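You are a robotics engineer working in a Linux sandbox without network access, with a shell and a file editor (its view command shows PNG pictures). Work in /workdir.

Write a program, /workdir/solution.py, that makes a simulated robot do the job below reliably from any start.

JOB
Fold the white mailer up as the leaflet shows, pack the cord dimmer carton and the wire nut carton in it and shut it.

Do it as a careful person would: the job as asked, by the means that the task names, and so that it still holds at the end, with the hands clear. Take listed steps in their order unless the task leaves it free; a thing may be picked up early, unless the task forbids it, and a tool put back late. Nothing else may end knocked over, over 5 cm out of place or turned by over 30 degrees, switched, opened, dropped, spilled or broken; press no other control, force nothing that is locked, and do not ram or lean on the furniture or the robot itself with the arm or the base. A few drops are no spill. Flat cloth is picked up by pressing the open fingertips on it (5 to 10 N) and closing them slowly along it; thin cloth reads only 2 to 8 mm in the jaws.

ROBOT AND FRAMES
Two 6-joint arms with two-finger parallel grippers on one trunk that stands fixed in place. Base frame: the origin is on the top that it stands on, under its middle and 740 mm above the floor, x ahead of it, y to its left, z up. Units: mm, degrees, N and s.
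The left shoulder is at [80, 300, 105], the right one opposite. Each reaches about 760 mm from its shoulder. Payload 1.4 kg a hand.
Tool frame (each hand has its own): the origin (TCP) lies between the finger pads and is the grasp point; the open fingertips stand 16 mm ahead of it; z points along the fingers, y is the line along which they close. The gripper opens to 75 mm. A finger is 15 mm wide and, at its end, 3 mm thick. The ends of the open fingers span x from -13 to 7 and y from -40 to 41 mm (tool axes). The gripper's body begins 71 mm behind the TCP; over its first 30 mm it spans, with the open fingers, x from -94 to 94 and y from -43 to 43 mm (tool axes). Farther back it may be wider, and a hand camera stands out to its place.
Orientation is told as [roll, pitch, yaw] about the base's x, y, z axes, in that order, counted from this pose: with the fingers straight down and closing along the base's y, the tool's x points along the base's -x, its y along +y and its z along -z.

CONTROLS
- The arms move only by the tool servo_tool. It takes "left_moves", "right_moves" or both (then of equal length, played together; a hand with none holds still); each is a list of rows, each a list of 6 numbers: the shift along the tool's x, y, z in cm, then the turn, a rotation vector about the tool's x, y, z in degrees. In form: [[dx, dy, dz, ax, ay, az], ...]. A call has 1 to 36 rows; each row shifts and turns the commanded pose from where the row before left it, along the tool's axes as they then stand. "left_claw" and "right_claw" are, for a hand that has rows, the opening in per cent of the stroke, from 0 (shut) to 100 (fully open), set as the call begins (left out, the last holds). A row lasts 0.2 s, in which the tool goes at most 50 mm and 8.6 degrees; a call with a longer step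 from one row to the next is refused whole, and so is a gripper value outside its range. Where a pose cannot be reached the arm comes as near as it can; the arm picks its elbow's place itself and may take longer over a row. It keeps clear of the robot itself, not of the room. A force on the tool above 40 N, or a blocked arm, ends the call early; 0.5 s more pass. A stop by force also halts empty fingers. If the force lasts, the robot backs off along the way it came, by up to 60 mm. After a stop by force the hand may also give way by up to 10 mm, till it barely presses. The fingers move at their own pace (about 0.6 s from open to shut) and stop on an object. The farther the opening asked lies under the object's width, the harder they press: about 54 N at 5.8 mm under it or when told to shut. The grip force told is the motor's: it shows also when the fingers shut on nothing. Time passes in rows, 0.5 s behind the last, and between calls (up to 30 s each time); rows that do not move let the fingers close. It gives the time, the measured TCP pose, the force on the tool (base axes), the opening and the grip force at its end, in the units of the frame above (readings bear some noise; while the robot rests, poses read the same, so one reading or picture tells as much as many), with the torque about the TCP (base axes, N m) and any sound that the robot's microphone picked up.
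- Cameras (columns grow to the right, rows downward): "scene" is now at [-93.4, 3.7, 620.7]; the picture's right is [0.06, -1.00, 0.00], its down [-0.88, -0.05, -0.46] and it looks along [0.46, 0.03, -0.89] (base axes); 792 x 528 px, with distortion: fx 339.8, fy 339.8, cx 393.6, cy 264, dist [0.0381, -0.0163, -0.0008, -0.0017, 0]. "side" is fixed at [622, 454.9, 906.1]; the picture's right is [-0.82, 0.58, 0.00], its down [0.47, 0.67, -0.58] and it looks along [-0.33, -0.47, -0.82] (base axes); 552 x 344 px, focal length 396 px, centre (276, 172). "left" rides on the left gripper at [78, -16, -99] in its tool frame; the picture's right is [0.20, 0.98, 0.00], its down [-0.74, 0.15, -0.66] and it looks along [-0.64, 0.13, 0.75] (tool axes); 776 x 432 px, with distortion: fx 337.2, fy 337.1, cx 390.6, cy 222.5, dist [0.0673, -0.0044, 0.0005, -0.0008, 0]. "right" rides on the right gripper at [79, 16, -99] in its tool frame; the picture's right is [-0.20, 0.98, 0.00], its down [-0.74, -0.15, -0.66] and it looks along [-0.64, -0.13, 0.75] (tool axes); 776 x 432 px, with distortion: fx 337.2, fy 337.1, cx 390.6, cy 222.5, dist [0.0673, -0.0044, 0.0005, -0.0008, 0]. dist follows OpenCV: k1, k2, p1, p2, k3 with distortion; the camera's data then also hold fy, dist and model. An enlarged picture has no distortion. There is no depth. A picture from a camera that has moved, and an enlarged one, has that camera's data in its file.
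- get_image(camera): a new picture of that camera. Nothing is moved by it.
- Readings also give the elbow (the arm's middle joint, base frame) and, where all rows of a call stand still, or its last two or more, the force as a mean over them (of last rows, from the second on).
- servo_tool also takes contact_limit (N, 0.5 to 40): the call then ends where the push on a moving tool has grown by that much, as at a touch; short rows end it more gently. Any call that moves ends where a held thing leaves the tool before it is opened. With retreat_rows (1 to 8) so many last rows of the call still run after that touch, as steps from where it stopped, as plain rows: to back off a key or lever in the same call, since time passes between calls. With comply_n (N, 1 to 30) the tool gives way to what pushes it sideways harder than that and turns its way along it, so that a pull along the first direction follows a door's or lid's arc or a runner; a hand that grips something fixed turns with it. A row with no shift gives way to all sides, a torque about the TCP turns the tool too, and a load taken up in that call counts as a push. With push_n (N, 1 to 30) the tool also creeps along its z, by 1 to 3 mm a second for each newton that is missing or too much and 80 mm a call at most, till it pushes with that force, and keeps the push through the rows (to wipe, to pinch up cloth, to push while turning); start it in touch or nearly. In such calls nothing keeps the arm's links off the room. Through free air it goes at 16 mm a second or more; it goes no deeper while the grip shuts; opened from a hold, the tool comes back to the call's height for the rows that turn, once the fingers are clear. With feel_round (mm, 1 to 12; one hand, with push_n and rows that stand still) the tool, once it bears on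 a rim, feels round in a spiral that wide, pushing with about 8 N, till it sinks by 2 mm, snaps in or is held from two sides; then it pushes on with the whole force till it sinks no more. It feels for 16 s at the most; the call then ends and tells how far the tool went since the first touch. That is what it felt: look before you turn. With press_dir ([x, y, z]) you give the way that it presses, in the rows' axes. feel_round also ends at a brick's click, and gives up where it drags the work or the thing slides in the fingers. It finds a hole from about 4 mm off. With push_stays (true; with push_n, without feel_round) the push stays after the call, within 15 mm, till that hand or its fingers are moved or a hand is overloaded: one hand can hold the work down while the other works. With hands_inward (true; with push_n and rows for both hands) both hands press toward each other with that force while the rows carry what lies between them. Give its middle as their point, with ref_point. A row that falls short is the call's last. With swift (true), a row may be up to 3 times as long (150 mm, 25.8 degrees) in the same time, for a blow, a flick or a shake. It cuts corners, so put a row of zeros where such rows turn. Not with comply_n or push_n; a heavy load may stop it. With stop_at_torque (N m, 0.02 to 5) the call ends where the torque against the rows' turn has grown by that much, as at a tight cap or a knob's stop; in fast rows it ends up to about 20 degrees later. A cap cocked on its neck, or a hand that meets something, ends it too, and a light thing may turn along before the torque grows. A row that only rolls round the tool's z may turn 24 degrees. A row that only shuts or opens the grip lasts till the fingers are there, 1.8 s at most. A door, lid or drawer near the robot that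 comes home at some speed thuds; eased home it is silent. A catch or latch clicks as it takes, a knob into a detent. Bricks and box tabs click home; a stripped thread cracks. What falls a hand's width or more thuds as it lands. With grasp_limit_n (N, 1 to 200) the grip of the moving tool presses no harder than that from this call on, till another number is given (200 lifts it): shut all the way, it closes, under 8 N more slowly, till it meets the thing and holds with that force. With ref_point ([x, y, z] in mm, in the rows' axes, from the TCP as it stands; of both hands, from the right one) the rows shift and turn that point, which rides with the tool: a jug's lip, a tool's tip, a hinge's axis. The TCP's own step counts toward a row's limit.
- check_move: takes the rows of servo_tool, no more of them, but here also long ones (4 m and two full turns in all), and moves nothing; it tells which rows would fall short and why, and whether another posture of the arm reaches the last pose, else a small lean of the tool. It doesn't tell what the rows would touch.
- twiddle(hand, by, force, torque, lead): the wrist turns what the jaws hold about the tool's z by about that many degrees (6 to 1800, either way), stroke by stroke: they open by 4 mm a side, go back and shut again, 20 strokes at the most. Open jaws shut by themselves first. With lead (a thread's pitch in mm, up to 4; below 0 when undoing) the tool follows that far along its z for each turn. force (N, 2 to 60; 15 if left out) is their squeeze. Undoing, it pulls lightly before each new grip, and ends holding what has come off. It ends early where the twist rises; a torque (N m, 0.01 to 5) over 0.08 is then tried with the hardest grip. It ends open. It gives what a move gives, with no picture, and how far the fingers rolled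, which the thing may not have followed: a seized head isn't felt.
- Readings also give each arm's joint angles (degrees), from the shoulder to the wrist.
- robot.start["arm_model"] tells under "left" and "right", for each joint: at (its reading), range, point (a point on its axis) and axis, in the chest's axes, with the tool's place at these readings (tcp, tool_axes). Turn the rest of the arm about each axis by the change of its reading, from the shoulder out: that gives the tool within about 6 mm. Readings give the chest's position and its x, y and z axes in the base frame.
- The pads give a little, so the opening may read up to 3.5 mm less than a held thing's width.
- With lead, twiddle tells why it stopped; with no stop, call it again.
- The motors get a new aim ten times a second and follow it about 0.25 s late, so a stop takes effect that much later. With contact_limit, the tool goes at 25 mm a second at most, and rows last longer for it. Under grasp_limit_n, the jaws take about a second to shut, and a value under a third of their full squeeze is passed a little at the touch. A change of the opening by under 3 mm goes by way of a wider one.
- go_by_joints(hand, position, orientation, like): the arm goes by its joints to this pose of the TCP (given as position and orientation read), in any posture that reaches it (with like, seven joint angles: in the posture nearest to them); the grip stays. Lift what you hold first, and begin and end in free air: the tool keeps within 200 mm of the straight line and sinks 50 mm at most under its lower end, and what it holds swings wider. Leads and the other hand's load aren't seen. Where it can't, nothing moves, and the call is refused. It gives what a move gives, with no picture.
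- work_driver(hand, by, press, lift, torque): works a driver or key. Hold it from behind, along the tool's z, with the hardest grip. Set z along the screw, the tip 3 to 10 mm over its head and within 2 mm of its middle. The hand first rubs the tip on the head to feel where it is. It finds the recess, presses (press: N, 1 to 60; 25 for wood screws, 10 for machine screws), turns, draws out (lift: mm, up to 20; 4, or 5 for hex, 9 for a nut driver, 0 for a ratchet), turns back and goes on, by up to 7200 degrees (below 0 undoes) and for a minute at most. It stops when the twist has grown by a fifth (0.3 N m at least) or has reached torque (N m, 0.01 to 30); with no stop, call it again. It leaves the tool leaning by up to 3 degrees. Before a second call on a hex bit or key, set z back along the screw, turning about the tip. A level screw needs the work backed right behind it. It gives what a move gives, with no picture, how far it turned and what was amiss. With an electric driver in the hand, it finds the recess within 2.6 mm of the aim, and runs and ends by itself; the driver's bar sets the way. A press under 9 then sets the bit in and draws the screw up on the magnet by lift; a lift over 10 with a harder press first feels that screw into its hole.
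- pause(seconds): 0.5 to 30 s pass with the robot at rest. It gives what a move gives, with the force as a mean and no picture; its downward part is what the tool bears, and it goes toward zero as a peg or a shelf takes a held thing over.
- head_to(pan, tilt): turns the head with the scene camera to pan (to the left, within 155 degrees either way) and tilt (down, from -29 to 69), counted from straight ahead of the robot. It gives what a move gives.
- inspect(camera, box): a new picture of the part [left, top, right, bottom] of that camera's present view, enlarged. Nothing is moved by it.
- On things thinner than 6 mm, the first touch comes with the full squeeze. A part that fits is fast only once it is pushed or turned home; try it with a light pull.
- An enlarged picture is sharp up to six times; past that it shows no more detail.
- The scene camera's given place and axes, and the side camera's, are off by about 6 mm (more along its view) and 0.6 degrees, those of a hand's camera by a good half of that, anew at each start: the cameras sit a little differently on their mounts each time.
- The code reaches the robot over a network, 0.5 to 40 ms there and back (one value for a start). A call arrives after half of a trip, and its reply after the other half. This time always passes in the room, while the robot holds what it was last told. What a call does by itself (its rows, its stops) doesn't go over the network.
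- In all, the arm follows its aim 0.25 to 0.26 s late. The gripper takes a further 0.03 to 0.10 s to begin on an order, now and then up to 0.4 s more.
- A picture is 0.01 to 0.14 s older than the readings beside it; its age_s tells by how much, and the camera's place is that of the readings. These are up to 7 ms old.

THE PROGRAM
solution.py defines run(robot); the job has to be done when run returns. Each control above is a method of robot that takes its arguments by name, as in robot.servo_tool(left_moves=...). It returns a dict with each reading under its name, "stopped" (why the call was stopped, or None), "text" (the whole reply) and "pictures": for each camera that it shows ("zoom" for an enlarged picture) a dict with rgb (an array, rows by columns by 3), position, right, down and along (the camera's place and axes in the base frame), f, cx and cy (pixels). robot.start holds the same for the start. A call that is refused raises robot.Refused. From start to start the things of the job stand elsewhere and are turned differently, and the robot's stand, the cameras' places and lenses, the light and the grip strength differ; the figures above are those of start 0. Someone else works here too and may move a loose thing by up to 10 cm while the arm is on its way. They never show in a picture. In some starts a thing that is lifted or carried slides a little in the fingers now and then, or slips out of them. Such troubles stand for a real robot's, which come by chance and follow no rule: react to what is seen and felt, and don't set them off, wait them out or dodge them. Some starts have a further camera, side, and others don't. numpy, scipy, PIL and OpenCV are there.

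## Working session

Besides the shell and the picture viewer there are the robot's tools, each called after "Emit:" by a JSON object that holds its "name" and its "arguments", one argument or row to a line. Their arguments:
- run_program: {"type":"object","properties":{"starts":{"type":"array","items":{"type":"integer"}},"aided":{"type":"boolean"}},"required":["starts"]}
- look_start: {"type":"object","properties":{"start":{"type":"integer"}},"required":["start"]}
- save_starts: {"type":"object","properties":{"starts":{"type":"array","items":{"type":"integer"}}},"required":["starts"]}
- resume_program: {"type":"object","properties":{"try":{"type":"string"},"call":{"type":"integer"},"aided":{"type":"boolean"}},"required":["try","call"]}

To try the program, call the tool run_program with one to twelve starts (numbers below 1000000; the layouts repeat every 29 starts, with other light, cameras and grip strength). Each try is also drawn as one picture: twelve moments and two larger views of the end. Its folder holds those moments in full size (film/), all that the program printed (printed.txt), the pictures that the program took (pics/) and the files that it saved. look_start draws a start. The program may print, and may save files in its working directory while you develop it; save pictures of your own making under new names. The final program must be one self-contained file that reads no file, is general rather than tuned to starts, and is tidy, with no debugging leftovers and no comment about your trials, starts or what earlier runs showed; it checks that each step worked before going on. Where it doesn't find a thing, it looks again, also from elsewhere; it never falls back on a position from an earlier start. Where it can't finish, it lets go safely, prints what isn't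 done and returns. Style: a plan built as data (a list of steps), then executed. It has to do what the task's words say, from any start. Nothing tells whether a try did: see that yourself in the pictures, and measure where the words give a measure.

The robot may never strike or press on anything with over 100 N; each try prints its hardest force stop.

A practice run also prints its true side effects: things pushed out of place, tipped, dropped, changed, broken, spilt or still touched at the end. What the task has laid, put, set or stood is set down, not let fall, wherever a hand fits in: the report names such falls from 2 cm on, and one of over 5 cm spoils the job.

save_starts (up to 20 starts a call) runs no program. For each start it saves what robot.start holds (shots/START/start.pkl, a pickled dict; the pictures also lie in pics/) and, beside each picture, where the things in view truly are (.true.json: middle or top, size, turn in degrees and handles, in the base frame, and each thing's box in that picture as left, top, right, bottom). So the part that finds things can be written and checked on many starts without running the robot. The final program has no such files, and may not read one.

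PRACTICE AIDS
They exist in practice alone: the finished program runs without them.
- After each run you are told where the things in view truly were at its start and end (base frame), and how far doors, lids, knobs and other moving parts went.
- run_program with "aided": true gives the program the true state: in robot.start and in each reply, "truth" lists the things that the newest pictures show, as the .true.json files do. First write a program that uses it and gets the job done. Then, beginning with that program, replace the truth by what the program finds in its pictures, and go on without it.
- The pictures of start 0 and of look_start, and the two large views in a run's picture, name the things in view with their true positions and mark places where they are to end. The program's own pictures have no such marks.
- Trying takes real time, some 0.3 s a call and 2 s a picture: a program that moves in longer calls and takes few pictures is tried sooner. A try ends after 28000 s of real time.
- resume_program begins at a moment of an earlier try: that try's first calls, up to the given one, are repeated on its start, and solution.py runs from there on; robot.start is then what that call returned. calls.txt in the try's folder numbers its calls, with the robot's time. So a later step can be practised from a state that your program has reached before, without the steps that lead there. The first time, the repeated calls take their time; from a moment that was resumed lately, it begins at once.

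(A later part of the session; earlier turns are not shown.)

```bash
cd /workdir; cat src/h_fold.py
```

```text
# ---------------------------------------------------------------- front wall and back wall

CREASE = np.array([51.5, 0, 1.5])
CORNER_GRIP = pointing((86.5, 66, 1.5), toward(30), toward(120))
MIDDLE_GRIP = pointing((86.5, -25, 1.5), toward(0), toward(-90))


def front_wall(angle):
    return folded({'front': angle})['front']


def pinch(job, hand, what):
    job.grip(hand, 0)
    if not 1 < job.width(hand) < 4.5:
        raise Trouble('the %s is not in the fingers' % what)


def release(job, hand, width=30, back=60):
    job.grip(hand, width, rows=2)
    job.go(hand, backed(job.goal(hand), back))


def break_front_edge(job):
    """Squeezes the flat front wall between crease and edge and rolls it up, so that its edge stays off the table."""
    def at(angle, width, depth, x=44):
        return job.box @ tool((x, 40, 3 - depth), Y, (-angle, 0), (1, -width / 2, 16))

    job.reach({'left': at(-2.5, 75, -50)}, {'left': 75})
    job.confirm()
    job.go('left', at(-2.5, 75, -8))
    job.go('left', at(-2.5, 75, 14), mm=7)
    job.grip('left', 45, 13, 1)
    width = job.width('left')
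    x = apply(inv(job.box) @ job.now('left'), (1, -width / 2, 16))[0]
    if width < 55:
        raise Trouble('the finger missed the edge of the front wall')
    job.go('left', at(13, width, 14, x), deg=3)
    job.wait(5)
    job.go('left', at(6.5, job.width('left'), 12, x), deg=4)
    job.go('left', at(6.5, 75, 10, x), width=75, grasp_limit_n=200)
    job.go('left', at(5, 75, -2, x), at(0, 75, -50, x))


def take_front_wall(job):
    """Wedges a finger under the front wall, pinches it and folds it up, while the other hand holds the blank."""
    def wedge(x, z):
        return job.box @ placed((x, 70, z), (front_wall(40) @ CORNER_GRIP)[:3, :3], (7, 18, 16))

    def wall(angle):
        return job.box @ front_wall(angle) @ CORNER_GRIP

    hold, first = job.box @ placed((-175, -110, 3), leaning(240, 8, 150)), max(job.angles['front'], 40)
    if job.angles['front'] < 25:
        job.reach({'right': raised(hold, 50), 'left': wedge(126, 40)}, {'right': 10, 'left': 30})
        job.confirm()
        job.go_both({'right': raised(hold, 7), 'left': wedge(124, 6)})
        job.go_both({'right': job.arm['right'].loaded(hold, -22 * Z), 'left': wedge(124, -0.5)}, mm=5)
        job.go('left', wedge(106, -0.5), mm=5)
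    else:
        job.reach({'left': backed(wall(first), 45)}, {'left': 50})
        job.confirm()
    job.go('left', wall(first), mm=6)
    pinch(job, 'left', 'front wall')
    job.play({'left': [raised(wall(a), -4) for a in np.linspace(first + 5, 80, 6)]})
    if job.angles['front'] < 25:
        job.go('right', raised(hold, 60))
    return inv(job.box @ front_wall(80)) @ job.now('left')


def raise_walls(job):
    """With the back wall held flat, swings the floor over onto it by the front wall, and back again."""
    def carrying(box, swing, angle, slide=0):
        return box @ pose(apply(turn(CREASE * [-1, 1, 1], -Y, swing), CREASE) - CREASE + slide * X) @ front_wall(angle) @ grip

    def wall_at(swing):
        return np.interp(swing, (0, 50, 85, 120, 141), (80, 72, 76, 98, 114))

    def swung(swing, strut, push, slide):
        force = job.box[:3, :3] @ rot(-Y, swing) @ (-strut, 0, push)
        return job.arm['left'].loaded(carrying(job.box, swing, wall_at(swing), slide), force, apply(inv(grip), CREASE + 60 * Y))

    grip = take_front_wall(job)
    job.play({'left': [carrying(K, 0, 80) for K in line(job.box, flat(322, -5, -4), 12, 4)]})
    job.box = level(job.now('left') @ inv(carrying(np.eye(4), 0, 80)))
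    hold = job.box @ placed((-94, -64, 3), leaning(221, 40, 292))
    job.travel({'right': raised(hold, 60)}, {'right': 0})
    job.go('right', raised(hold, 10), hold)
    job.go('right', job.arm['right'].loaded(hold, -18 * Z))
    job.play({'left': [swung(a, 4 + a / 60, 1 + a / 50, -6) for a in np.linspace(6, 117, 19)]})
    job.go('right', hold, backed(hold, 55), pose((0, -45, 125)) @ backed(hold, 55), parked('right'))
    job.play({'left': [swung(a, 5, 4, -4) for a in np.linspace(122, 141, 4)]})
    job.wait(9)
    job.play({'left': [swung(a, 5, 1, 4) for a in np.linspace(135, 100, 6)]
              + [swung(a, 5, -1.5, 8) for a in np.linspace(95, 55, 8)]})
    shift = untwist(inv(job.box) @ flat(305, -10, 0))
    job.play({'left': [carrying(job.box @ twist(shift * k / 9), a, wall_at(a)) for k, a in enumerate(np.linspace(48, 0, 9), 1)]})
    job.box = job.box @ twist(shift)
    job.play({'left': [raised(carrying(job.box, 0, a), -4) for a in np.linspace(85, 120, 6)]})
    job.wait(7)
    job.go('left', carrying(job.box, 0, 75))
    release(job, 'left', 40, 50)


def slide_box(job, hand, grip, path, look=True):
    """Pinches the front wall and slides the box along the path."""
    T = job.box @ front_wall(job.angles['front']) @ grip
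    job.reach({hand: backed(T, 50)}, {hand: 32})
    if look:
        job.confirm()
    job.go(hand, T)
    pinch(job, hand, 'front wall')
    grip = inv(job.box) @ job.now(hand)
    job.play({hand: [K @ grip for K in path]})
    job.box = level(job.now(hand) @ inv(grip))
    release(job, hand, 32, 60)


def at_home(job):
    return np.less(gap(job.box, job.home), (20, 6)).all() and job.box[0, 3] < job.table_edge - 48


def turn_box(job):
    """Turns the box so that its front wall faces the robot; also brings it back if it has strayed."""
    far = -60 < yaw_of(job.box) < 100
    if far:
        slide_box(job, 'left', CORNER_GRIP, line(job.box, flat(min(job.table_edge - 30, 300), 15, 111), 12, 7.2))
    if not at_home(job):
        hand = 'left' if job.box[1, 3] > -50 else 'right'
        slide_box(job, hand, sided(hand, MIDDLE_GRIP), line(job.box, job.home, 12, 6), not far)


# ---------------------------------------------------------------- ears
# From here on, poses are given for the left hand at the turned box; Job.on mirrors them for the right one.

def panel(name, angles):
    return HALF_TURN @ folded(angles)[name]


@contextmanager
def side_held(job, hand, approach, width):
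    """Holds the flat side panel down with the other hand, while this one begins at `approach`."""
    other = OTHER[hand]
    hold = job.on(other, placed((0, 180, 3), leaning(90, 20, 90)))
    job.reach({other: backed(hold, 70), hand: approach}, {other: 66, hand: width})
    job.confirm()
    job.go(other, backed(hold, 10), hold)
    job.go(other, job.arm[other].loaded(hold, -22 * Z))
    yield
    job.go(other, hold, backed(hold, 70))


def stand_front_wall(job):
    """Pushes the front wall far inward, so that it springs back to upright."""
    def at(angle, off=0):
        F = panel('front', {'front': angle})
        R = leaning(150, np.interp(angle, (70, 120), (34, 16)), 95)
        return job.on('left', poking(apply(F, (103.5, -35, -off)), F[:3, 2], R))

    first = job.angles['front']
    with side_held(job, 'left', raised(at(first, 18), 50), 0):
        job.go('left', at(first, 18), *[at(a) for a in np.linspace(first, 140, 9)])
        for force, angle in ((12, 146), (20, 150)):
            inward = (job.box @ front_wall(angle))[:3, 2]
            job.go('left', job.arm['left'].loaded(at(angle), force * unit(inward - 0.5 * Z)))
        job.wait(11)
        job.go('left', *[at(a) for a in np.linspace(142, 85, 7)], at(85, 12), raised(at(85, 12), 50))


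def fold_back_ear(job, hand):
    """Pushes the ear round low down, where the wall does not give way."""
    def at(angle, off=0):
        F = panel('left back ear', {'back': job.angles['back'], 'left back ear': angle})
        u = np.clip((angle - 15) / 130, 0, 1)
        R = leaning(*[np.interp(angle, (10, 65, 145), v) for v in ((93, 120, 172), (56, 54, 36), (182, 215, 90))])
        point = apply(F, (-63.5 - 8 * u, u - 123, 0)) - off * unit(F[:3, 2] * [1, 1, 0])
        return job.on(hand, poking(point, F[:3, 2], R))

    first = job.angles[hand + ' back ear']
    with side_held(job, hand, backed(at(first, 24), 60), 0):
        job.go(hand, at(first, 24))
        job.go(hand, *[at(a) for a in np.linspace(first, 135, 16)], mm=9, deg=8.4)
        job.wait(9)
        job.go(hand, *[at(a) for a in np.linspace(127, 110, 4)], deg=8.4)
        job.go(hand, raised(at(110), 75))


def fold_front_ear(job, hand):
    """Pinches the ear and folds it far round."""
    def at(angle):
        grip = pointing((85.5, -118, 1.5), toward(-8), toward(82))
        F = panel('left front ear', {'front': min(job.angles['front'], 85), 'left front ear': angle})
        return job.on(hand, F @ turn(apply(grip, TIP), -X, max(18 - angle, 0)) @ grip)

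    first = job.angles[hand + ' front ear']
    with side_held(job, hand, backed(at(first), 60), 48):
        job.go(hand, at(first), at(max(first, 12)))
        job.play({hand: [at(max(first, 18))] * 3}, {hand: 0})
        job.play({hand: [at(a) for a in np.linspace(max(first, 18) + 7, 149, 17)]})
        job.wait(8)
        job.go(hand, *[at(a) for a in np.linspace(142, 115, 5)])
        release(job, hand, 26)


# ---------------------------------------------------------------- side walls
# The worker's knots: how far out and how high its inner fingertip is, its lean outward and toward the robot, its x.

RAISE = [(194, 25, 52, -3, -12), (183, 50, 53, -2, -12), (167, 75, 50, 5, -12), (150, 93, 46, 15, -12),
         (131, 106, 42, 24, -12), (110, 113, 36, 28, -12), (88, 116, 30, 30, -12), (68, 112, 24, 32, -12)]
OVER = [(54, 102, 20, 35, -8), (46, 86, 17, 37, -4), (46, 68, 15, 38, 0)]
DOWN = [(44, 54, 10, 40, 4), (42, 40, 5, 41, 8), (41, 22, 0, 41, 9)]


def roll_side(job, hand):
    """Raises a side panel, rolls it over the ears and squeezes its tab into the slot.
    The other hand, on the lid, tips the box to let a finger under, then holds it down with the back wall upright."""
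    def worker(out, z, lean_out, lean_in, x, width=0):
        return job.on(hand, placed((x, out, z), rot(X, -lean_out) @ leaning(180, lean_in, 180), (1, -width / 2, 16)))

    def holder(angle):
        return job.on(other, panel('back', {'back': angle}) @ pointing((-156.5, -66, 1.5), toward(250), toward(340)))

    def on_top(z):
        return job.on(hand, placed((0, 84, z), leaning(180, 18, 90), (1.5, 0, 16)))

    other, lean, clicks = OTHER[hand], job.angles['back'], job.clicks
    near, upright = backed(holder(lean), 68), holder(max(lean, 84))
    tipped = job.on(hand, turn((0, -88, 0), X, 5)) @ inv(job.on(hand, np.eye(4))) @ upright
    job.reach({other: turn(apply(near, TIP), Z, 10 * SIDE[other]) @ near, hand: worker(250, 60, 48, -3, -12)},
              {other: 50, hand: 0})
    job.confirm()
    job.go_both({other: holder(lean), hand: worker(240, 6, 48, -3, -12)})
    pinch(job, other, 'lid')
    job.go(other, upright, raised(tipped, 3))
    job.go(hand, worker(197, 5, 48, -3, -12), mm=10)
    job.go(other, upright, job.arm[other].loaded(upright, -18 * Z), mm=10)
    job.go(hand, *[worker(*k) for k in RAISE], mm=12)
    job.go(hand, worker(*RAISE[-1], 50), width=50, mm=9)
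    job.go(hand, *[worker(*k, 50) for k in OVER], mm=12)
    job.go(other, job.arm[other].loaded(holder(91), -12 * Z + 2.5 * job.box[:3, 0]))
    job.go(hand, *[worker(*k, 50) for k in DOWN], mm=12)
    job.go(hand, worker(59, 20, 0, 41, 9, 32), width=32, mm=8)
    job.go(hand, worker(80, 21, 0, 39, 9, 10), width=0)
    job.grip(hand, 0, 8, 2)
    job.go(hand, worker(80, 10, 0, 39, 9, 10), mm=3)
    job.go(hand, worker(80, 14, 0, 39, 9, 10), width=30, grasp_limit_n=200)
    job.go(hand, backed(job.goal(hand), 80))
    job.go(hand, on_top(100), width=0)
    job.go(hand, on_top(69), on_top(66), job.arm[hand].loaded(on_top(66), -22 * Z))
    job.go(other, holder(90), holder(83), mm=6)
    job.grip(other, 44)
    job.go(other, backed(holder(85), 73))
    job.go(hand, on_top(66), on_top(100))
    if job.clicks == clicks:
        raise Trouble('the tab did not click into its slot')
```

```bash
cd /workdir; cat src/a_geom.py src/b_rig.py
```

```text
import itertools
import re
from collections import Counter, namedtuple
from contextlib import contextmanager
from functools import cached_property

import cv2
import numpy as np
from scipy.optimize import least_squares
from scipy.spatial import ConvexHull
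from scipy.spatial.distance import cdist
from scipy.spatial.transform import Rotation


class Trouble(Exception):
    """A step did not go as it should."""


class Stuck(Exception):
    """The job cannot go on."""


# ---------------------------------------------------------------- poses

X, Y, Z = np.eye(3)


def unit(v):
    v = np.asarray(v, float)
    return v / np.linalg.norm(v)


def pose(p=(0, 0, 0), R=np.eye(3)):
    T = np.eye(4)
    T[:3, :3], T[:3, 3] = R, p
    return T


def rot(axis, degrees):
    return cv2.Rodrigues(unit(axis) * np.radians(degrees))[0]


def turn(point, axis, degrees):
    """The turn about a line."""
    R = rot(axis, degrees)
    return pose(np.asarray(point, float) - R @ point, R)


def twist(x):
    return pose(x[:3], cv2.Rodrigues(np.radians(x[3:6]))[0])


def untwist(T):
    return np.r_[T[:3, 3], np.degrees(cv2.Rodrigues(T[:3, :3])[0][:, 0])]


def flat(x, y, yaw):
    return pose((x, y, 0), rot(Z, yaw))


def yaw_of(T):
    return np.degrees(np.arctan2(T[1, 0], T[0, 0]))


def inv(T):
    return pose(-T[:3, :3].T @ T[:3, 3], T[:3, :3].T)


def apply(T, points):
    return np.asarray(points, float) @ T[:3, :3].T + T[:3, 3]


def gap(A, B):
    """Millimetres and degrees between two poses."""
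    d = untwist(inv(A) @ B)
    return np.linalg.norm(d[:3]), np.linalg.norm(d[3:])


def line(A, B, mm=30, deg=7):
    """Poses from A (left out) to B, at most mm and deg apart."""
    d, a = gap(A, B)
    n = max(1, int(np.ceil(max(d / mm, a / deg))))
    step = untwist(inv(A) @ B)
    return [A @ twist(step * (i + 1) / n) for i in range(n)]


def raised(T, dz):
    return pose((0, 0, dz)) @ T


def block(x, y, z):
    return np.array(list(itertools.product(x, y, z)), float)


def distance(points, a, b):
    """How near the points come to the stretch from a to b."""
    points, way = points - a, np.subtract(b, a)
    return np.linalg.norm(points - np.outer(np.clip(points @ way / (way @ way + 1e-9), 0, 1), way), axis=1).min()


# ---------------------------------------------------------------- arm kinematics

SIDE = {'left': 1, 'right': -1}
OTHER = {'left': 'right', 'right': 'left'}
LOW = np.array([-148, -88, 2, -88, 2, -118.])
HIGH = np.array([173, 118, 175, 88, 178, 118.])
STIFFNESS = np.array([300, 400, 300, 14, 14, 8.5]) * 1000
SAG = np.array([0, 1.3, 0, 7, 5, 0]) / 1000
MAST = (0, 0, 0), (-160, 0, 540)
PLATE = np.array([35, 100, 3])
UPPER, FORE, FORE_BEND, WRIST, HAND_Z, HAND_X = 264.0, 252.25, 13.76, 74.0, 166.3, 44.0


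def joints_for(hand, T):
    """The joint angles for a tool pose; the elbow's is below its range if the pose is too far."""
    s, R = SIDE[hand], T[:3, :3]
    wrist = T[:3, 3] - HAND_Z * R[:, 2] - HAND_X * R[:, 0] - [60, 300 * s, 105]
    swing = np.arctan2(wrist[1], wrist[0])
    out = np.array([np.cos(swing), np.sin(swing), 0])
    across = np.array([-out[1], out[0], 0])
    pitch = (np.arctan2(R[:, 2] @ out, R[2, 2]) + np.pi / 4) % (2 * np.pi) - np.pi / 4
    r, z = wrist @ out - 20 - WRIST * np.sin(pitch), wrist[2] - WRIST * np.cos(pitch)
    c = (r * r + z * z - UPPER ** 2 - FORE ** 2) / (2 * UPPER * FORE)
    bend = np.arccos(np.clip(c, -1, 1))
    shoulder = np.arctan2(r, z) - np.arctan2(FORE * np.sin(bend), UPPER + FORE * np.cos(bend))
    elbow = bend + np.radians(FORE_BEND)
    back = np.sin(pitch) * Z - np.cos(pitch) * out
    roll = np.arctan2(R[:, 1] @ back, -R[:, 0] @ back)
    tilt = np.pi / 2 + s * np.arcsin(np.clip(R[:, 2] @ across, -1, 1))
    q = np.degrees([-s * swing, shoulder, elbow, pitch - shoulder - elbow, tilt, -s * roll])
    if abs(c) > 1:
        q[2] = -100
    return q


def links(hand, q):
    """The frames from the arm's foot to its tool."""
    s = SIDE[hand]
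    frames = [pose((60, 300 * s, 105), rot(Z, -s * q[0]))]
    for p, axis, angle in (((20, 0, 0), Y, q[1]), ((0, 0, UPPER), Y, q[2] - FORE_BEND),
                           ((0, 0, FORE), Y, q[3] + FORE_BEND), ((0, 0, WRIST), X, -s * (q[4] - 90)),
                           ((0, 0, 0), Z, -s * q[5]), ((HAND_X, 0, HAND_Z), Z, 0)):
        frames.append(frames[-1] @ pose(p, rot(axis, angle)))
    return frames


def sag(q):
    """How far the hand's weight bends each joint beyond its reading."""
    upper, fore, pitch, tilt = np.radians([q[1], q[1] + q[2] - FORE_BEND, q[1:4].sum(), q[4] - 90])
    wrist = (WRIST + 76 * np.cos(tilt)) * np.sin(pitch)
    reach = UPPER * np.sin(upper) + FORE * np.sin(fore) + wrist
    return SAG * [0, reach, 0, wrist, 76 * np.sin(tilt) * np.cos(pitch), 0]


def read_pose(reply, hand):
    R = Rotation.from_euler('xyz', reply[hand + '_orientation'], degrees=True).as_matrix()
    return pose(reply[hand + '_position'], R @ np.diag([-1., 1., -1.]))


def hand_parts(width):
    """The fingers, the gripper's body, the wrist and the camera as convex sets of points in the tool's frame."""
    outline = (7, 16, 2), (-4, 16, 2), (7, -60, 26), (-44, -59, 26), (-96, -58, 26)
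    fingers = [np.array([(x, s * (width / 2 + y), z) for x, z, thick in outline for y in (0, thick)]) for s in (1, -1)]
    camera = np.array([(x, y, z) for x, z in ((0, -105), (62, -106), (86, -84), (107, -108), (81, -130)) for y in (-30, 30)])
    return fingers + [block((-96, -44, 7), (-45, 45), (-90, -62)), block((-75, -13), (-31, 31), (-195, -90)), camera]


HAND = np.vstack(hand_parts(75))


class Arm:
    """One arm, with what its readings are off by: in the joints, at the foot and at the camera."""

    def __init__(self, hand):
        self.hand, self.foot = hand, np.array([60, 300 * SIDE[hand], 0])
        self.errors = np.zeros((3, 6))

    def joints(self, T):
        q = joints_for(self.hand, inv(twist(self.errors[1])) @ T) - self.errors[0]
        return q - sag(q - sag(q))

    def at(self, q):
        return twist(self.errors[1]) @ links(self.hand, q + sag(q) + self.errors[0])[-1]

    def margin(self, T):
        q = self.joints(T)
        return min((q - LOW).min(), (HIGH - q).min())

    def within(self, T):
        """T, or if it lies just beyond the joints' ranges, the nearest pose that does not."""
        if self.margin(T) > 0.5:
            return T
        near = self.at(least_squares(lambda q: untwist(inv(T) @ self.at(q)) * [3, 3, 3, 1, 1, 1],
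                                     np.clip(self.joints(T), LOW + 1, HIGH - 1), bounds=(LOW + 0.5, HIGH - 0.5)).x)
        if np.greater(gap(T, near), (3, 8)).any():
            raise Trouble('a pose is out of the %s arm\'s reach' % self.hand)
        return near

    def room(self, T):
        """The least of the joints' margin and the hand's distance from its own arm, its base plate and the mast."""
        q, points = self.joints(T), apply(T, HAND)
        frames = links(self.hand, q)
        shoulder, elbow = (F[:3, 3] for F in frames[1:3])
        motor = apply(frames[3], [(-75, 0, 74)])
        plate = np.linalg.norm(np.maximum(abs(points - self.foot) - PLATE, 0), axis=1).min()
        return min((q - LOW).min(), (HIGH - q).min(), distance(points, self.foot, self.foot + 125 * Z) - 66, plate - 10,
                   distance(points, shoulder, elbow) - 45, distance(points, *MAST) - 50, distance(motor, *MAST) - 85)

    def between(self, A, B):
        """Poses from A (left out) to B, joint by joint."""
        a, b = self.joints(A), self.joints(B)
        for n in itertools.count(max(1, int(abs(b - a).max() / 12))):
            path = [self.at(a + (b - a) * k / n) for k in range(n + 1)]
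            if all(np.less(gap(P, Q), (42, 8)).all() for P, Q in zip(path, path[1:])):
                return path[1:]

    def along(self, A, B, bulge=0):
        """Poses from A (left out) to B that keep the hand's height and its lean, on a curve round the arm's foot."""
        path, (a, b) = self.between(A, B), (apply(T, TIP)[2] for T in (A, B))
        shares = np.linspace(0, 1, len(path) + 1)[1:]
        return [pose(unit((T[:3, 3] - self.foot) * [1, 1, 0]) * bulge * np.sin(np.pi * share))
                @ raised(T, a + (b - a) * share - apply(T, TIP)[2]) for share, T in zip(shares, path)]

    def clearance(self, path):
        """How well the hand keeps clear of the table and the robot on this path; below zero it does not."""
        low = [apply(T, HAND)[:, 2].min() for T in path]
        return min(min(low) - min(low[0] - 6, low[-1] - 6, 30), min(map(self.room, path)) + 10)

    def true(self, reading):
        return self.at(joints_for(self.hand, reading))

    def reading(self, T):
        return links(self.hand, self.joints(T))[-1]

    def loaded(self, T, force, at=(1, 0, 16)):
        """Where to aim so that the soft joints rest at T while the tool's point `at` exerts this force."""
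        q, point = self.joints(T), apply(T, at)
        slope = np.array([apply(self.at(q + 0.01 * e), at) - point for e in np.eye(6)]) / np.radians(0.01)
        return self.at(q + np.degrees(slope @ force / STIFFNESS))


# ---------------------------------------------------------------- driving the arms

TIP = (1, 0, 16)


class Rig:
    """The robot, commanded in true poses."""

    def __init__(self, robot):
        self.robot, self.reply = robot, robot.start
        self.arm = {h: Arm(h) for h in SIDE}
        self.aim = {h: read_pose(self.reply, h) for h in SIDE}
        self.clicks = 0

    def now(self, hand):
        return self.arm[hand].true(read_pose(self.reply, hand))

    def goal(self, hand):
        return self.arm[hand].true(self.aim[hand])

    def width(self, hand):
        return self.reply[hand + '_width']

    def play(self, paths, widths=None, carrying=False, **options):
        """Runs one list of poses for each hand. Unless something is being carried, the move goes on
        where card leaves the fingers, and once after a stop by force."""
        rows, stops = {}, 0
        for hand, path in paths.items():
            aims = [self.aim[hand]] + [self.arm[hand].reading(self.arm[hand].within(T)) for T in path]
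            rows[hand] = [T for A, B in zip(aims, aims[1:]) for T in line(A, B, 49, 8.55)]
        while any(rows.values()):
            count, call = min(36, max(len(r) for r in rows.values())), dict(options)
            for hand, aims in rows.items():
                rows[hand] = aims = aims + (aims[-1:] or [self.aim[hand]]) * (count - len(aims))
                steps = [untwist(inv(A) @ B) for A, B in zip([self.aim[hand]] + aims, aims[:count])]
                call[hand + '_moves'] = (np.array(steps) * [.1, .1, .1, 1, 1, 1]).tolist()
                if widths and hand in widths:
                    call[hand + '_claw'] = float(np.clip(widths[hand] / 0.75, 0, 100))
            self.reply = self.robot.servo_tool(**call)
            options.pop('grasp_limit_n', None)
            stop, short = self.reply['stopped'], 'out of reach' in self.reply['text']
            if stop:
                rows = {hand: rows.get(hand, [self.aim[hand]] * count) for hand in SIDE}
            for hand, aims in rows.items():
                self.aim[hand] = read_pose(self.reply, hand) if stop or short else aims[count - 1]
            self.clicks += 'click' in self.reply['text']
            if short:
                raise Trouble('an arm fell short of its pose')
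            if not stop:
                rows = {hand: aims[count:] for hand, aims in rows.items()}
                continue
            stops += 1
            if carrying or stops > (3 if 'left the tool' in stop else 1):
                raise Trouble(stop)
            row = re.search(r'row (\d+)', stop)
            k = min(int(row[1]), count) - 1 if row else count - 1
            rows = {hand: line(self.aim[hand], aims[k], 10) + aims[k + 1:] for hand, aims in rows.items()}

    def go(self, hand, *poses, width=None, mm=30, deg=7, **options):
        """Moves one hand straight through the poses."""
        path = [self.goal(hand)]
        for T in poses:
            path += line(path[-1], T, mm, deg)
        self.play({hand: path[1:]}, None if width is None else {hand: width}, **options)

    def grip(self, hand, width, force=200, rows=3):
        self.play({hand: [self.goal(hand)] * rows}, {hand: width}, grasp_limit_n=force)

    def go_both(self, targets, widths=None, mm=30, deg=7):
        """Moves the hands straight to their poses, at the same time."""
        self.play({h: line(self.goal(h), T, mm, deg) for h, T in targets.items()}, widths)

    def travel(self, targets, widths=None):
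        """Moves the hands through free air, joint by joint."""
        self.play({h: self.arm[h].between(self.goal(h), T) for h, T in targets.items()}, widths)

    def anchor(self, hand):
        """Tells the arm its aim outright, so that no error of the steps before stays in it."""
        T = self.aim[hand]
        angles = Rotation.from_matrix(T[:3, :3] @ np.diag([-1., 1., -1.])).as_euler('xyz', degrees=True)
        self.reply = self.robot.go_by_joints(hand=hand, position=T[:3, 3].tolist(), orientation=angles.tolist(),
                                             like=np.ravel(self.reply[hand + '_joint angles']).tolist())

    def steer(self, paths, axes=(1, 1, 1), rows=4, rounds=3, most=30):
        """Follows the paths against a load: along `axes`, what the tips trail by is added to the aim."""
        lead = {h: np.zeros(3) for h in paths}
        count = max(len(p) for p in paths.values())
        for first in range(0, count + rounds * rows, rows):
            parts = {h: p[first:first + rows] or p[-1:] for h, p in paths.items()}
            self.play({h: [pose(lead[h]) @ T for T in part] for h, part in parts.items()})
            trail = {h: (apply(part[-1], TIP) - apply(self.now(h), TIP)) * axes for h, part in parts.items()}
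            worst = max(np.linalg.norm(t) for t in trail.values())
            if first + rows >= count and worst < 1.2:
                break
            for hand in paths:
                lead[hand] += trail[hand]
                lead[hand] *= min(1, most / (np.linalg.norm(lead[hand]) + 1e-9))
        return worst

    def wait(self, seconds):
        self.reply = self.robot.pause(seconds=seconds)


def tool(point, side, lean=(0, 0), at=TIP):
    """The tool pose that has its point `at` on `point`, its x toward `side`, and leans toward x and y."""
    z = -unit([np.tan(np.radians(lean[0])), np.tan(np.radians(lean[1])), 1])
    x = unit(np.asarray(side, float) - z * (z @ side))
    R = np.column_stack([x, np.cross(z, x), z])
    return pose(np.asarray(point, float) - R @ at, R)


def toward(azimuth):
    return np.array([np.cos(np.radians(azimuth)), np.sin(np.radians(azimuth)), 0])


def leaning(azimuth, tilt, spin):
    """The axes of a tool that stands with its x toward `spin` and is then leant toward `azimuth`."""
    return rot(toward(azimuth + 90), tilt) @ np.column_stack([toward(spin), toward(spin - 90), -Z])


def placed(point, R, at=TIP):
    return pose(np.asarray(point, float) - R @ at, R)


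def pointing(point, back, side):
    """The tool with its tip on `point`, its wrist toward `back` and its x toward `side`."""
    z = -unit(back)
    x = unit(np.asarray(side, float) - z * (z @ side))
    return placed(point, np.column_stack([x, np.cross(z, x), z]))


def poking(point, normal, R):
    """The shut tool with its tip against a face at `point`."""
    tip = np.array([(x, y, 16) for x in (-4, 7) for y in (-2, 2)]) @ R.T
    middle = tip.mean(0)
    return pose(point - middle + normal * ((middle - tip) @ normal).max(), R)


def backed(T, mm):
    return T @ pose((0, 0, -mm))


def sided(hand, T):
    """A pose of the left hand, or its mirror image for the right one."""
    mirror = np.diag([1., SIDE[hand], 1, 1])
    return mirror @ T @ mirror


def level(T):
    return flat(T[0, 3], T[1, 3], yaw_of(T))


def parked(hand, swung=0):
    """A pose in which the arm leaves the work in view; it can be swung outward about its foot."""
    return sided(hand, turn((60, 300, 0), Z, swung) @ placed((270, 300, 150), leaning(180, 30, 120)))
```

```bash
cd /workdir; cat src/c_card.py src/f_job.py src/j_plan.py
```

```text
# ---------------------------------------------------------------- the mailer
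# Its frame lies under the middle of its floor, x toward the front wall. Outlines are those of the flat blank.
# Left and right are as seen from before the front wall.

def both_halves(half):
    return half + [(x, -y) for x, y in reversed(half)]


def mailer_panels():
    """For each panel: its parent, a point on its crease, the crease's axis and its outline."""
    panels = {
        'floor': (None, None, None, both_halves([(51.5, 88.3), (-51.5, 88.3)])),
        'front': ('floor', (51.5, 0), -Y, both_halves([(114.6, 85), (51.5, 85)])),
        'back': ('floor', (-51.5, 0), Y, both_halves([(-51.5, 85), (-114.5, 85)])),
        'lid': ('back', (-114.5, 0), Y, both_halves([(-114.5, 77), (-213.6, 77)])),
        'flap': ('lid', (-213.6, 0), Y, both_halves([(-213.6, 72.7), (-252, 72.7), (-266, 66.8), (-271.9, 53)]))}
    ear = [(112.8, 85), (111.3, 108.3), (97, 132.7), (54.5, 132.7), (54.5, 85)]
    for hand, s in SIDE.items():
        for name, parent, y, outline in (
                ('front ear', 'front', 85, ear),
                ('back ear', 'back', 85, [(-x, y) for x, y in reversed(ear)]),
                ('outer', 'floor', 88.3, [(53.4, 88.3), (53.4, 151.3), (-53.4, 151.3), (-53.4, 88.3)]),
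                ('top', hand + ' outer', 151.3, [(49.4, 151.3), (49.4, 158), (-49.4, 158), (-49.4, 151.3)]),
                ('inner', hand + ' top', 158, [(49.4, 158), (46.3, 219.65), (-46.3, 219.65), (-49.4, 158)]),
                ('wing', 'lid', 77, [(-116.7, 77), (-121.5, 94), (-131.1, 108), (-144.3, 120.6), (-160, 131.1),
                                     (-189.2, 131.1), (-208.5, 77)])):
            panels[hand + ' ' + name] = (parent, (0, -s * y), -s * X, [(a, -s * b) for a, b in outline])
    return panels


PANELS = mailer_panels()


def folded(angles):
    """For each panel, the pose that takes it from the flat blank to where these crease angles put it."""
    frames = {}
    for name, (parent, point, axis, _) in PANELS.items():
        frames[name] = frames[parent] if parent else np.eye(4)
        if angles.get(name):
            frames[name] = frames[name] @ turn((*point, 1.5), axis, angles[name])
    return frames


def placed_panels(box, angles):
    return box @ np.array(list(folded(angles).values()))


def lineage(name):
    """A panel and those that it hangs on."""
    return [name] + lineage(PANELS[name][0]) if name else []


# ---------------------------------------------------------------- the robot at its work

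Carton = namedtuple('Carton', 'colour size level')
CARTONS = {'cord dimmer carton': Carton('blue', (110, 50, 18), 3), 'wire nut carton': Carton('red', (75, 48, 18), 21)}
HALF_TURN = flat(0, 0, 180)
MAP_CENTRE, MAP_SPAN, MAP_STEP = np.array([150, 0, 0]), 750, 5


def map_cells(points):
    """The columns and rows of these points in the map of the table."""
    return np.round((np.asarray(points)[..., :2] - MAP_CENTRE[:2] + MAP_SPAN) / MAP_STEP).astype('i4')


class Job(Rig):
    """The robot, with what it knows of the mailer, the cartons and the free table top."""

    def __init__(self, robot):
        super().__init__(robot)
        self.calibration = Calibration(self.arm)
        self.box, self.angles = flat(250, 50, 0), Counter()
        self.seen, self.bare = np.zeros((2,) + (2 * MAP_SPAN // MAP_STEP + 1,) * 2, bool)
        self.wide, self.cartons = None, {}
        self.table_edge, self.home = None, None

    def on(self, hand, T):
        """A pose for the left hand at the turned box, or its mirror image for the right one, in the base frame."""
        return self.box @ HALF_TURN @ sided(hand, T)

    def reach(self, targets, widths=None, **options):
        """Moves the hands through free air, where need be by way of their parking poses."""
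        paths = {}
        for hand, T in targets.items():
            arm = self.arm[hand]
            routes = [[self.goal(hand)] + [parked(hand, swung) for swung in by] + [T] for by in ((), (0,), (45,))]
            routes = [sum(map(arm.between, stops, stops[1:]), stops[:1]) for stops in routes]
            paths[hand] = max(routes, key=lambda route: min(arm.clearance(route), 0))[1:]
        self.play(paths, widths, **options)
        for hand in targets:
            if np.greater(gap(read_pose(self.reply, hand), self.aim[hand]), (4, 1.2)).any():
                self.anchor(hand)

    def park(self, swung=0):
        self.reach({h: parked(h, swung) for h in SIDE if gap(self.goal(h), parked(h, swung))[0] > 15})

    def withdraw(self):
        """Lets go of whatever card is held and takes the hands away from the work."""
        for hand, arm in self.arm.items():
            T = self.now(hand)
            try:
                if T[2, 3] < 140:
                    self.go(hand, T, width=max(self.width(hand) + 8, 26), grasp_limit_n=200)
                    ways = [backed(T, 70), raised(backed(T, 35), 40), raised(T, 60), backed(T, 35)]
                    self.go(hand, next((way for way in ways if arm.room(way) > 1), T), mm=15)
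            except Trouble:
                self.aim[hand] = arm.reading(parked(hand))
                self.anchor(hand)
        self.park()

    def view(self, camera='scene', points=None):
        """A new picture; one of the scene is enlarged on the points, if any are given."""
        if points is None:
            picture = self.robot.get_image(camera=camera)['pictures'][camera]
        else:
            uv, size = self.wide.project(points), np.array(self.wide.rgb.shape[1::-1])
            half = min((np.ptp(uv, axis=0) / size).max() + 0.05, 0.98) * size / 2
            middle = np.clip((uv.min(0) + uv.max(0)) / 2, half, size - half)
            box = np.r_[middle - half, middle + half].astype(int).tolist()
            picture = self.robot.inspect(camera=camera, box=box)['pictures']['zoom']
        view = View(picture, self.reply, camera)
        view.pose = self.calibration.camera(*view.sight)
        if camera == 'scene' and points is None:
            self.wide = view
        return view

    def map_table(self, view):
        self.seen |= view.from_above(view.free, MAP_CENTRE, MAP_SPAN, MAP_STEP) > 0.5
        self.bare |= view.from_above(view.bare(), MAP_CENTRE, MAP_SPAN, MAP_STEP) > 0.5

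    def table_top(self):
        """The cells of the map that lie within the table's outline."""
        bare = cv2.morphologyEx(self.bare.astype('u1'), cv2.MORPH_OPEN, np.ones((5, 5)))
        return cv2.fillConvexPoly(np.zeros_like(bare), cv2.convexHull(cv2.findNonZero(bare)), 1)

    def close_view(self):
        return self.view(points=np.vstack([apply(self.box, points) for points, _ in card_faces(self.angles)]))

    def measure(self, view, expected):
        """Fits the mailer's pose and creases to the picture; tells whether it is well seen."""
        def state(x):
            return view.pose, box @ flat(*x[:3]), Counter({**angles, **{c: angles[c] + d for c, d in zip(free, x[3:])}})

        angles, fits = Counter({**self.angles, **expected}), []
        box = shift_onto_edges(view, self.box, angles, 120, 6, range(-28, 29, 4), below=70, every=3)
        box = shift_onto_edges(view, box, angles, 8, 2, range(-3, 4), below=70)
        for wall in ('back', 'front'):
            if angles[wall] and wall not in expected:
                angles[wall] = fold_onto_edges(view, box, angles, wall, angles[wall] - 10, angles[wall] + 10)
        change = {crease: angle - self.angles[crease] for crease, angle in expected.items()}
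        for share in (1, 0.5, 0):
            fit = Counter({**angles, **{crease: self.angles[crease] + share * d for crease, d in change.items()}})
            for crease, d in change.items():
                span = 12 + abs(d) * min(share, 1 - share)
                fit[crease] = fold_onto_edges(view, box, fit, crease, fit[crease] - span, fit[crease] + span)
            fits.append(fit)
        angles = max(fits, key=lambda fit: edge_match(view, box, fit, 2)[0])
        free = [crease for crease in PANELS if crease in expected or angles[crease]]
        spread = [6 if crease in (*expected, 'front', 'back') else 0.6 for crease in free]
        x, _, on_edge = trace(view, state, [5, 5, 2] + spread, (3, 2.5, 2.5))
        seen = on_edge.sum() > 0.5 * len(on_edge) + 20
        self.box, self.angles = state(x)[1], state(x)[2] if seen else self.angles
        return seen

    def look(self, expected=()):
        """Finds how the mailer lies and how far its creases are folded, given those that are expected to have changed."""
        expected, last = dict(expected), self.box
        for swung in (0, 0, 45, 45):
            before = self.box
            if self.measure(self.close_view(), expected) and gap(before, self.box)[0] < 30:
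                return
            if gap(before, self.box)[0] < 30 or swung:
                self.park(45)
                self.box = shift_onto_edges(self.view(), last, {**self.angles, **expected}, 160, 8, range(0, 360, 6), every=4)
        self.box = last
        raise Trouble('the mailer is not seen')

    def confirm(self):
        """Makes sure, just before touching it, that the mailer still lies where it was seen."""
        view = self.close_view()
        found = shift_onto_edges(view, self.box, self.angles, 120, 6, range(-28, 29, 4), every=4)
        found = shift_onto_edges(view, found, self.angles, 8, 2, range(-3, 4))
        here, there = (edge_match(view, box, self.angles, 3)[0] for box in (self.box, found))
        if np.greater(gap(self.box, found), (6, 2.5)).any() and there > here + 25:
            raise Trouble('the mailer was moved')

    def spot(self, view, name, guess, radius):
        """The pose of a carton near `guess`, if the picture shows it there."""
        colour, (length, width, height), _ = CARTONS[name]
        likeness, faces = view.tinted(colour), carton_faces(length, width, height)
        _, place = search(view, likeness, faces, guess, range(0, 360, 15), radius, 4, 12)
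        fits = [search(view, likeness, faces, T, range(-12, 13, 2), 6, 1.5, 12)
                for T in (place, place @ flat(0, 0.2 * width, 180))]
        stripe = block(np.linspace(-0.4, 0.4, 9) * length, [-0.4 * width], [height])
        whiteness = [sample(view.rgb.min(2), view.project(apply(T, stripe))[None]).mean() for _, T in fits]
        return fits[np.argmax(whiteness)][1] if max(fits[0][0], fits[1][0]) > 0.1 else None

    def find_carton(self, name):
        """Where a carton was left; else looks for it from the head, with the arms here and there, then from the hands."""
        if name in self.cartons:
            return self.cartons.pop(name)
        for swung in (0, 45):
            self.park(swung)
            place = self.spot(self.view(), name, flat(*MAP_CENTRE[:2], 0), 720)
            if place is not None:
                return place
        for hand, swung in itertools.product(SIDE, (25, 50, 0, 75)):
            T = sided(hand, turn((60, 300, 0), Z, swung) @ placed((280, 300, 150), leaning(180, 15, 240)))
            self.reach({hand: T}, {hand: 75})
            view = self.view(hand)
            self.map_table(view)
            place = self.spot(view, name, level(T), 300)
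            if place is not None:
                return place
        raise Trouble('the %s is not seen' % name)


# ---------------------------------------------------------------- the plan

# `creases` tells for each crease that the step changes its expected angle and the least one that will do.
Step = namedtuple('Step', 'what action arguments creases', defaults=((), {}))
PLAN = [
    Step('find the flat mailer', find_blank),
    Step('check the arms against the cameras', calibrate, (5,)),
    Step('survey the table', survey),
    *[Step('make room by the ' + name, clear_away, (name,)) for name in CARTONS],
    Step('draw the blank between the hands', draw_blank),
    Step('check the arms at the place of work', calibrate, (12,)),
    Step('break the crease of the front wall', break_front_edge, (), {'front': (5, 2)}),
    Step('raise the front wall and the back wall', raise_walls, (), {'front': (67, 50), 'back': (67, 55)}),
    Step('turn the box round', turn_box, (), {'front': (67, 50), 'back': (67, 55)}),
    Step('stand the front wall upright', stand_front_wall, (),
         {'front': (89, 83), 'left front ear': (-20, -45), 'right front ear': (-20, -45)}),
    *[Step('fold the %s %s ear in' % (hand, wall), action, (hand,), {'%s %s ear' % (hand, wall): (87, 81)})
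      for hand in SIDE for wall, action in (('back', fold_back_ear), ('front', fold_front_ear))],
    *[Step('roll the %s side wall in' % hand, roll_side, (hand,),
           {'back': (84, 78), hand + ' outer': (90, 82), hand + ' top': (91, 75), hand + ' inner': (88, 75)}) for hand in SIDE],
    *[Step('pack the ' + name, pack, (name,)) for name in CARTONS],
    Step('crease the wings of the lid', crease_wings, (), {'left wing': (60, 45), 'right wing': (60, 45)}),
    *[Step('fold the %s wing square' % hand, squeeze_wing, (hand,), {hand + ' wing': (92, 85)}) for hand in SIDE],
    Step('fold the flap', fold_flap, (), {'lid': (5, -5), 'flap': (40, 25)}),
    Step('shut the lid', shut_lid, (), {'back': (91, 80), 'lid': (91, 84), 'flap': (88, 60)})]
ATTEMPTS = 3


def perform(job, step):
    """Does one step and sees that it worked; after a trouble it lets go, looks again and begins it anew."""
    expected = {crease: angle for crease, (angle, _) in step.creases.items()}
    for attempt in range(1, ATTEMPTS + 1):
        try:
            if job.angles['front'] > 78 and job.angles['lid'] < 20 and not at_home(job) and step.action is not turn_box:
                turn_box(job)
                job.park()
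                job.look()
            step.action(job, *step.arguments)
            if step.creases:
                job.park()
                job.look(expected)
            for crease, (_, least) in step.creases.items():
                if job.angles[crease] < least:
                    raise Trouble('the %s stands at only %.0f degrees' % (crease, job.angles[crease]))
            return
        except (Trouble, job.robot.Refused) as trouble:
            job.withdraw()
            if attempt == ATTEMPTS:
                raise Stuck(trouble)
            print('%s: %s; trying again' % (step.what, trouble))
            job.look(expected)


def run(robot):
    job = Job(robot)
    for number, step in enumerate(PLAN):
        try:
            perform(job, step)
        except (Stuck, Trouble, robot.Refused) as trouble:
            print('Stopped: %s.\nNot done: %s.' % (trouble, '; '.join(s.what for s in PLAN[number:])))
            return
    print('The mailer is folded, packed and shut.')
```

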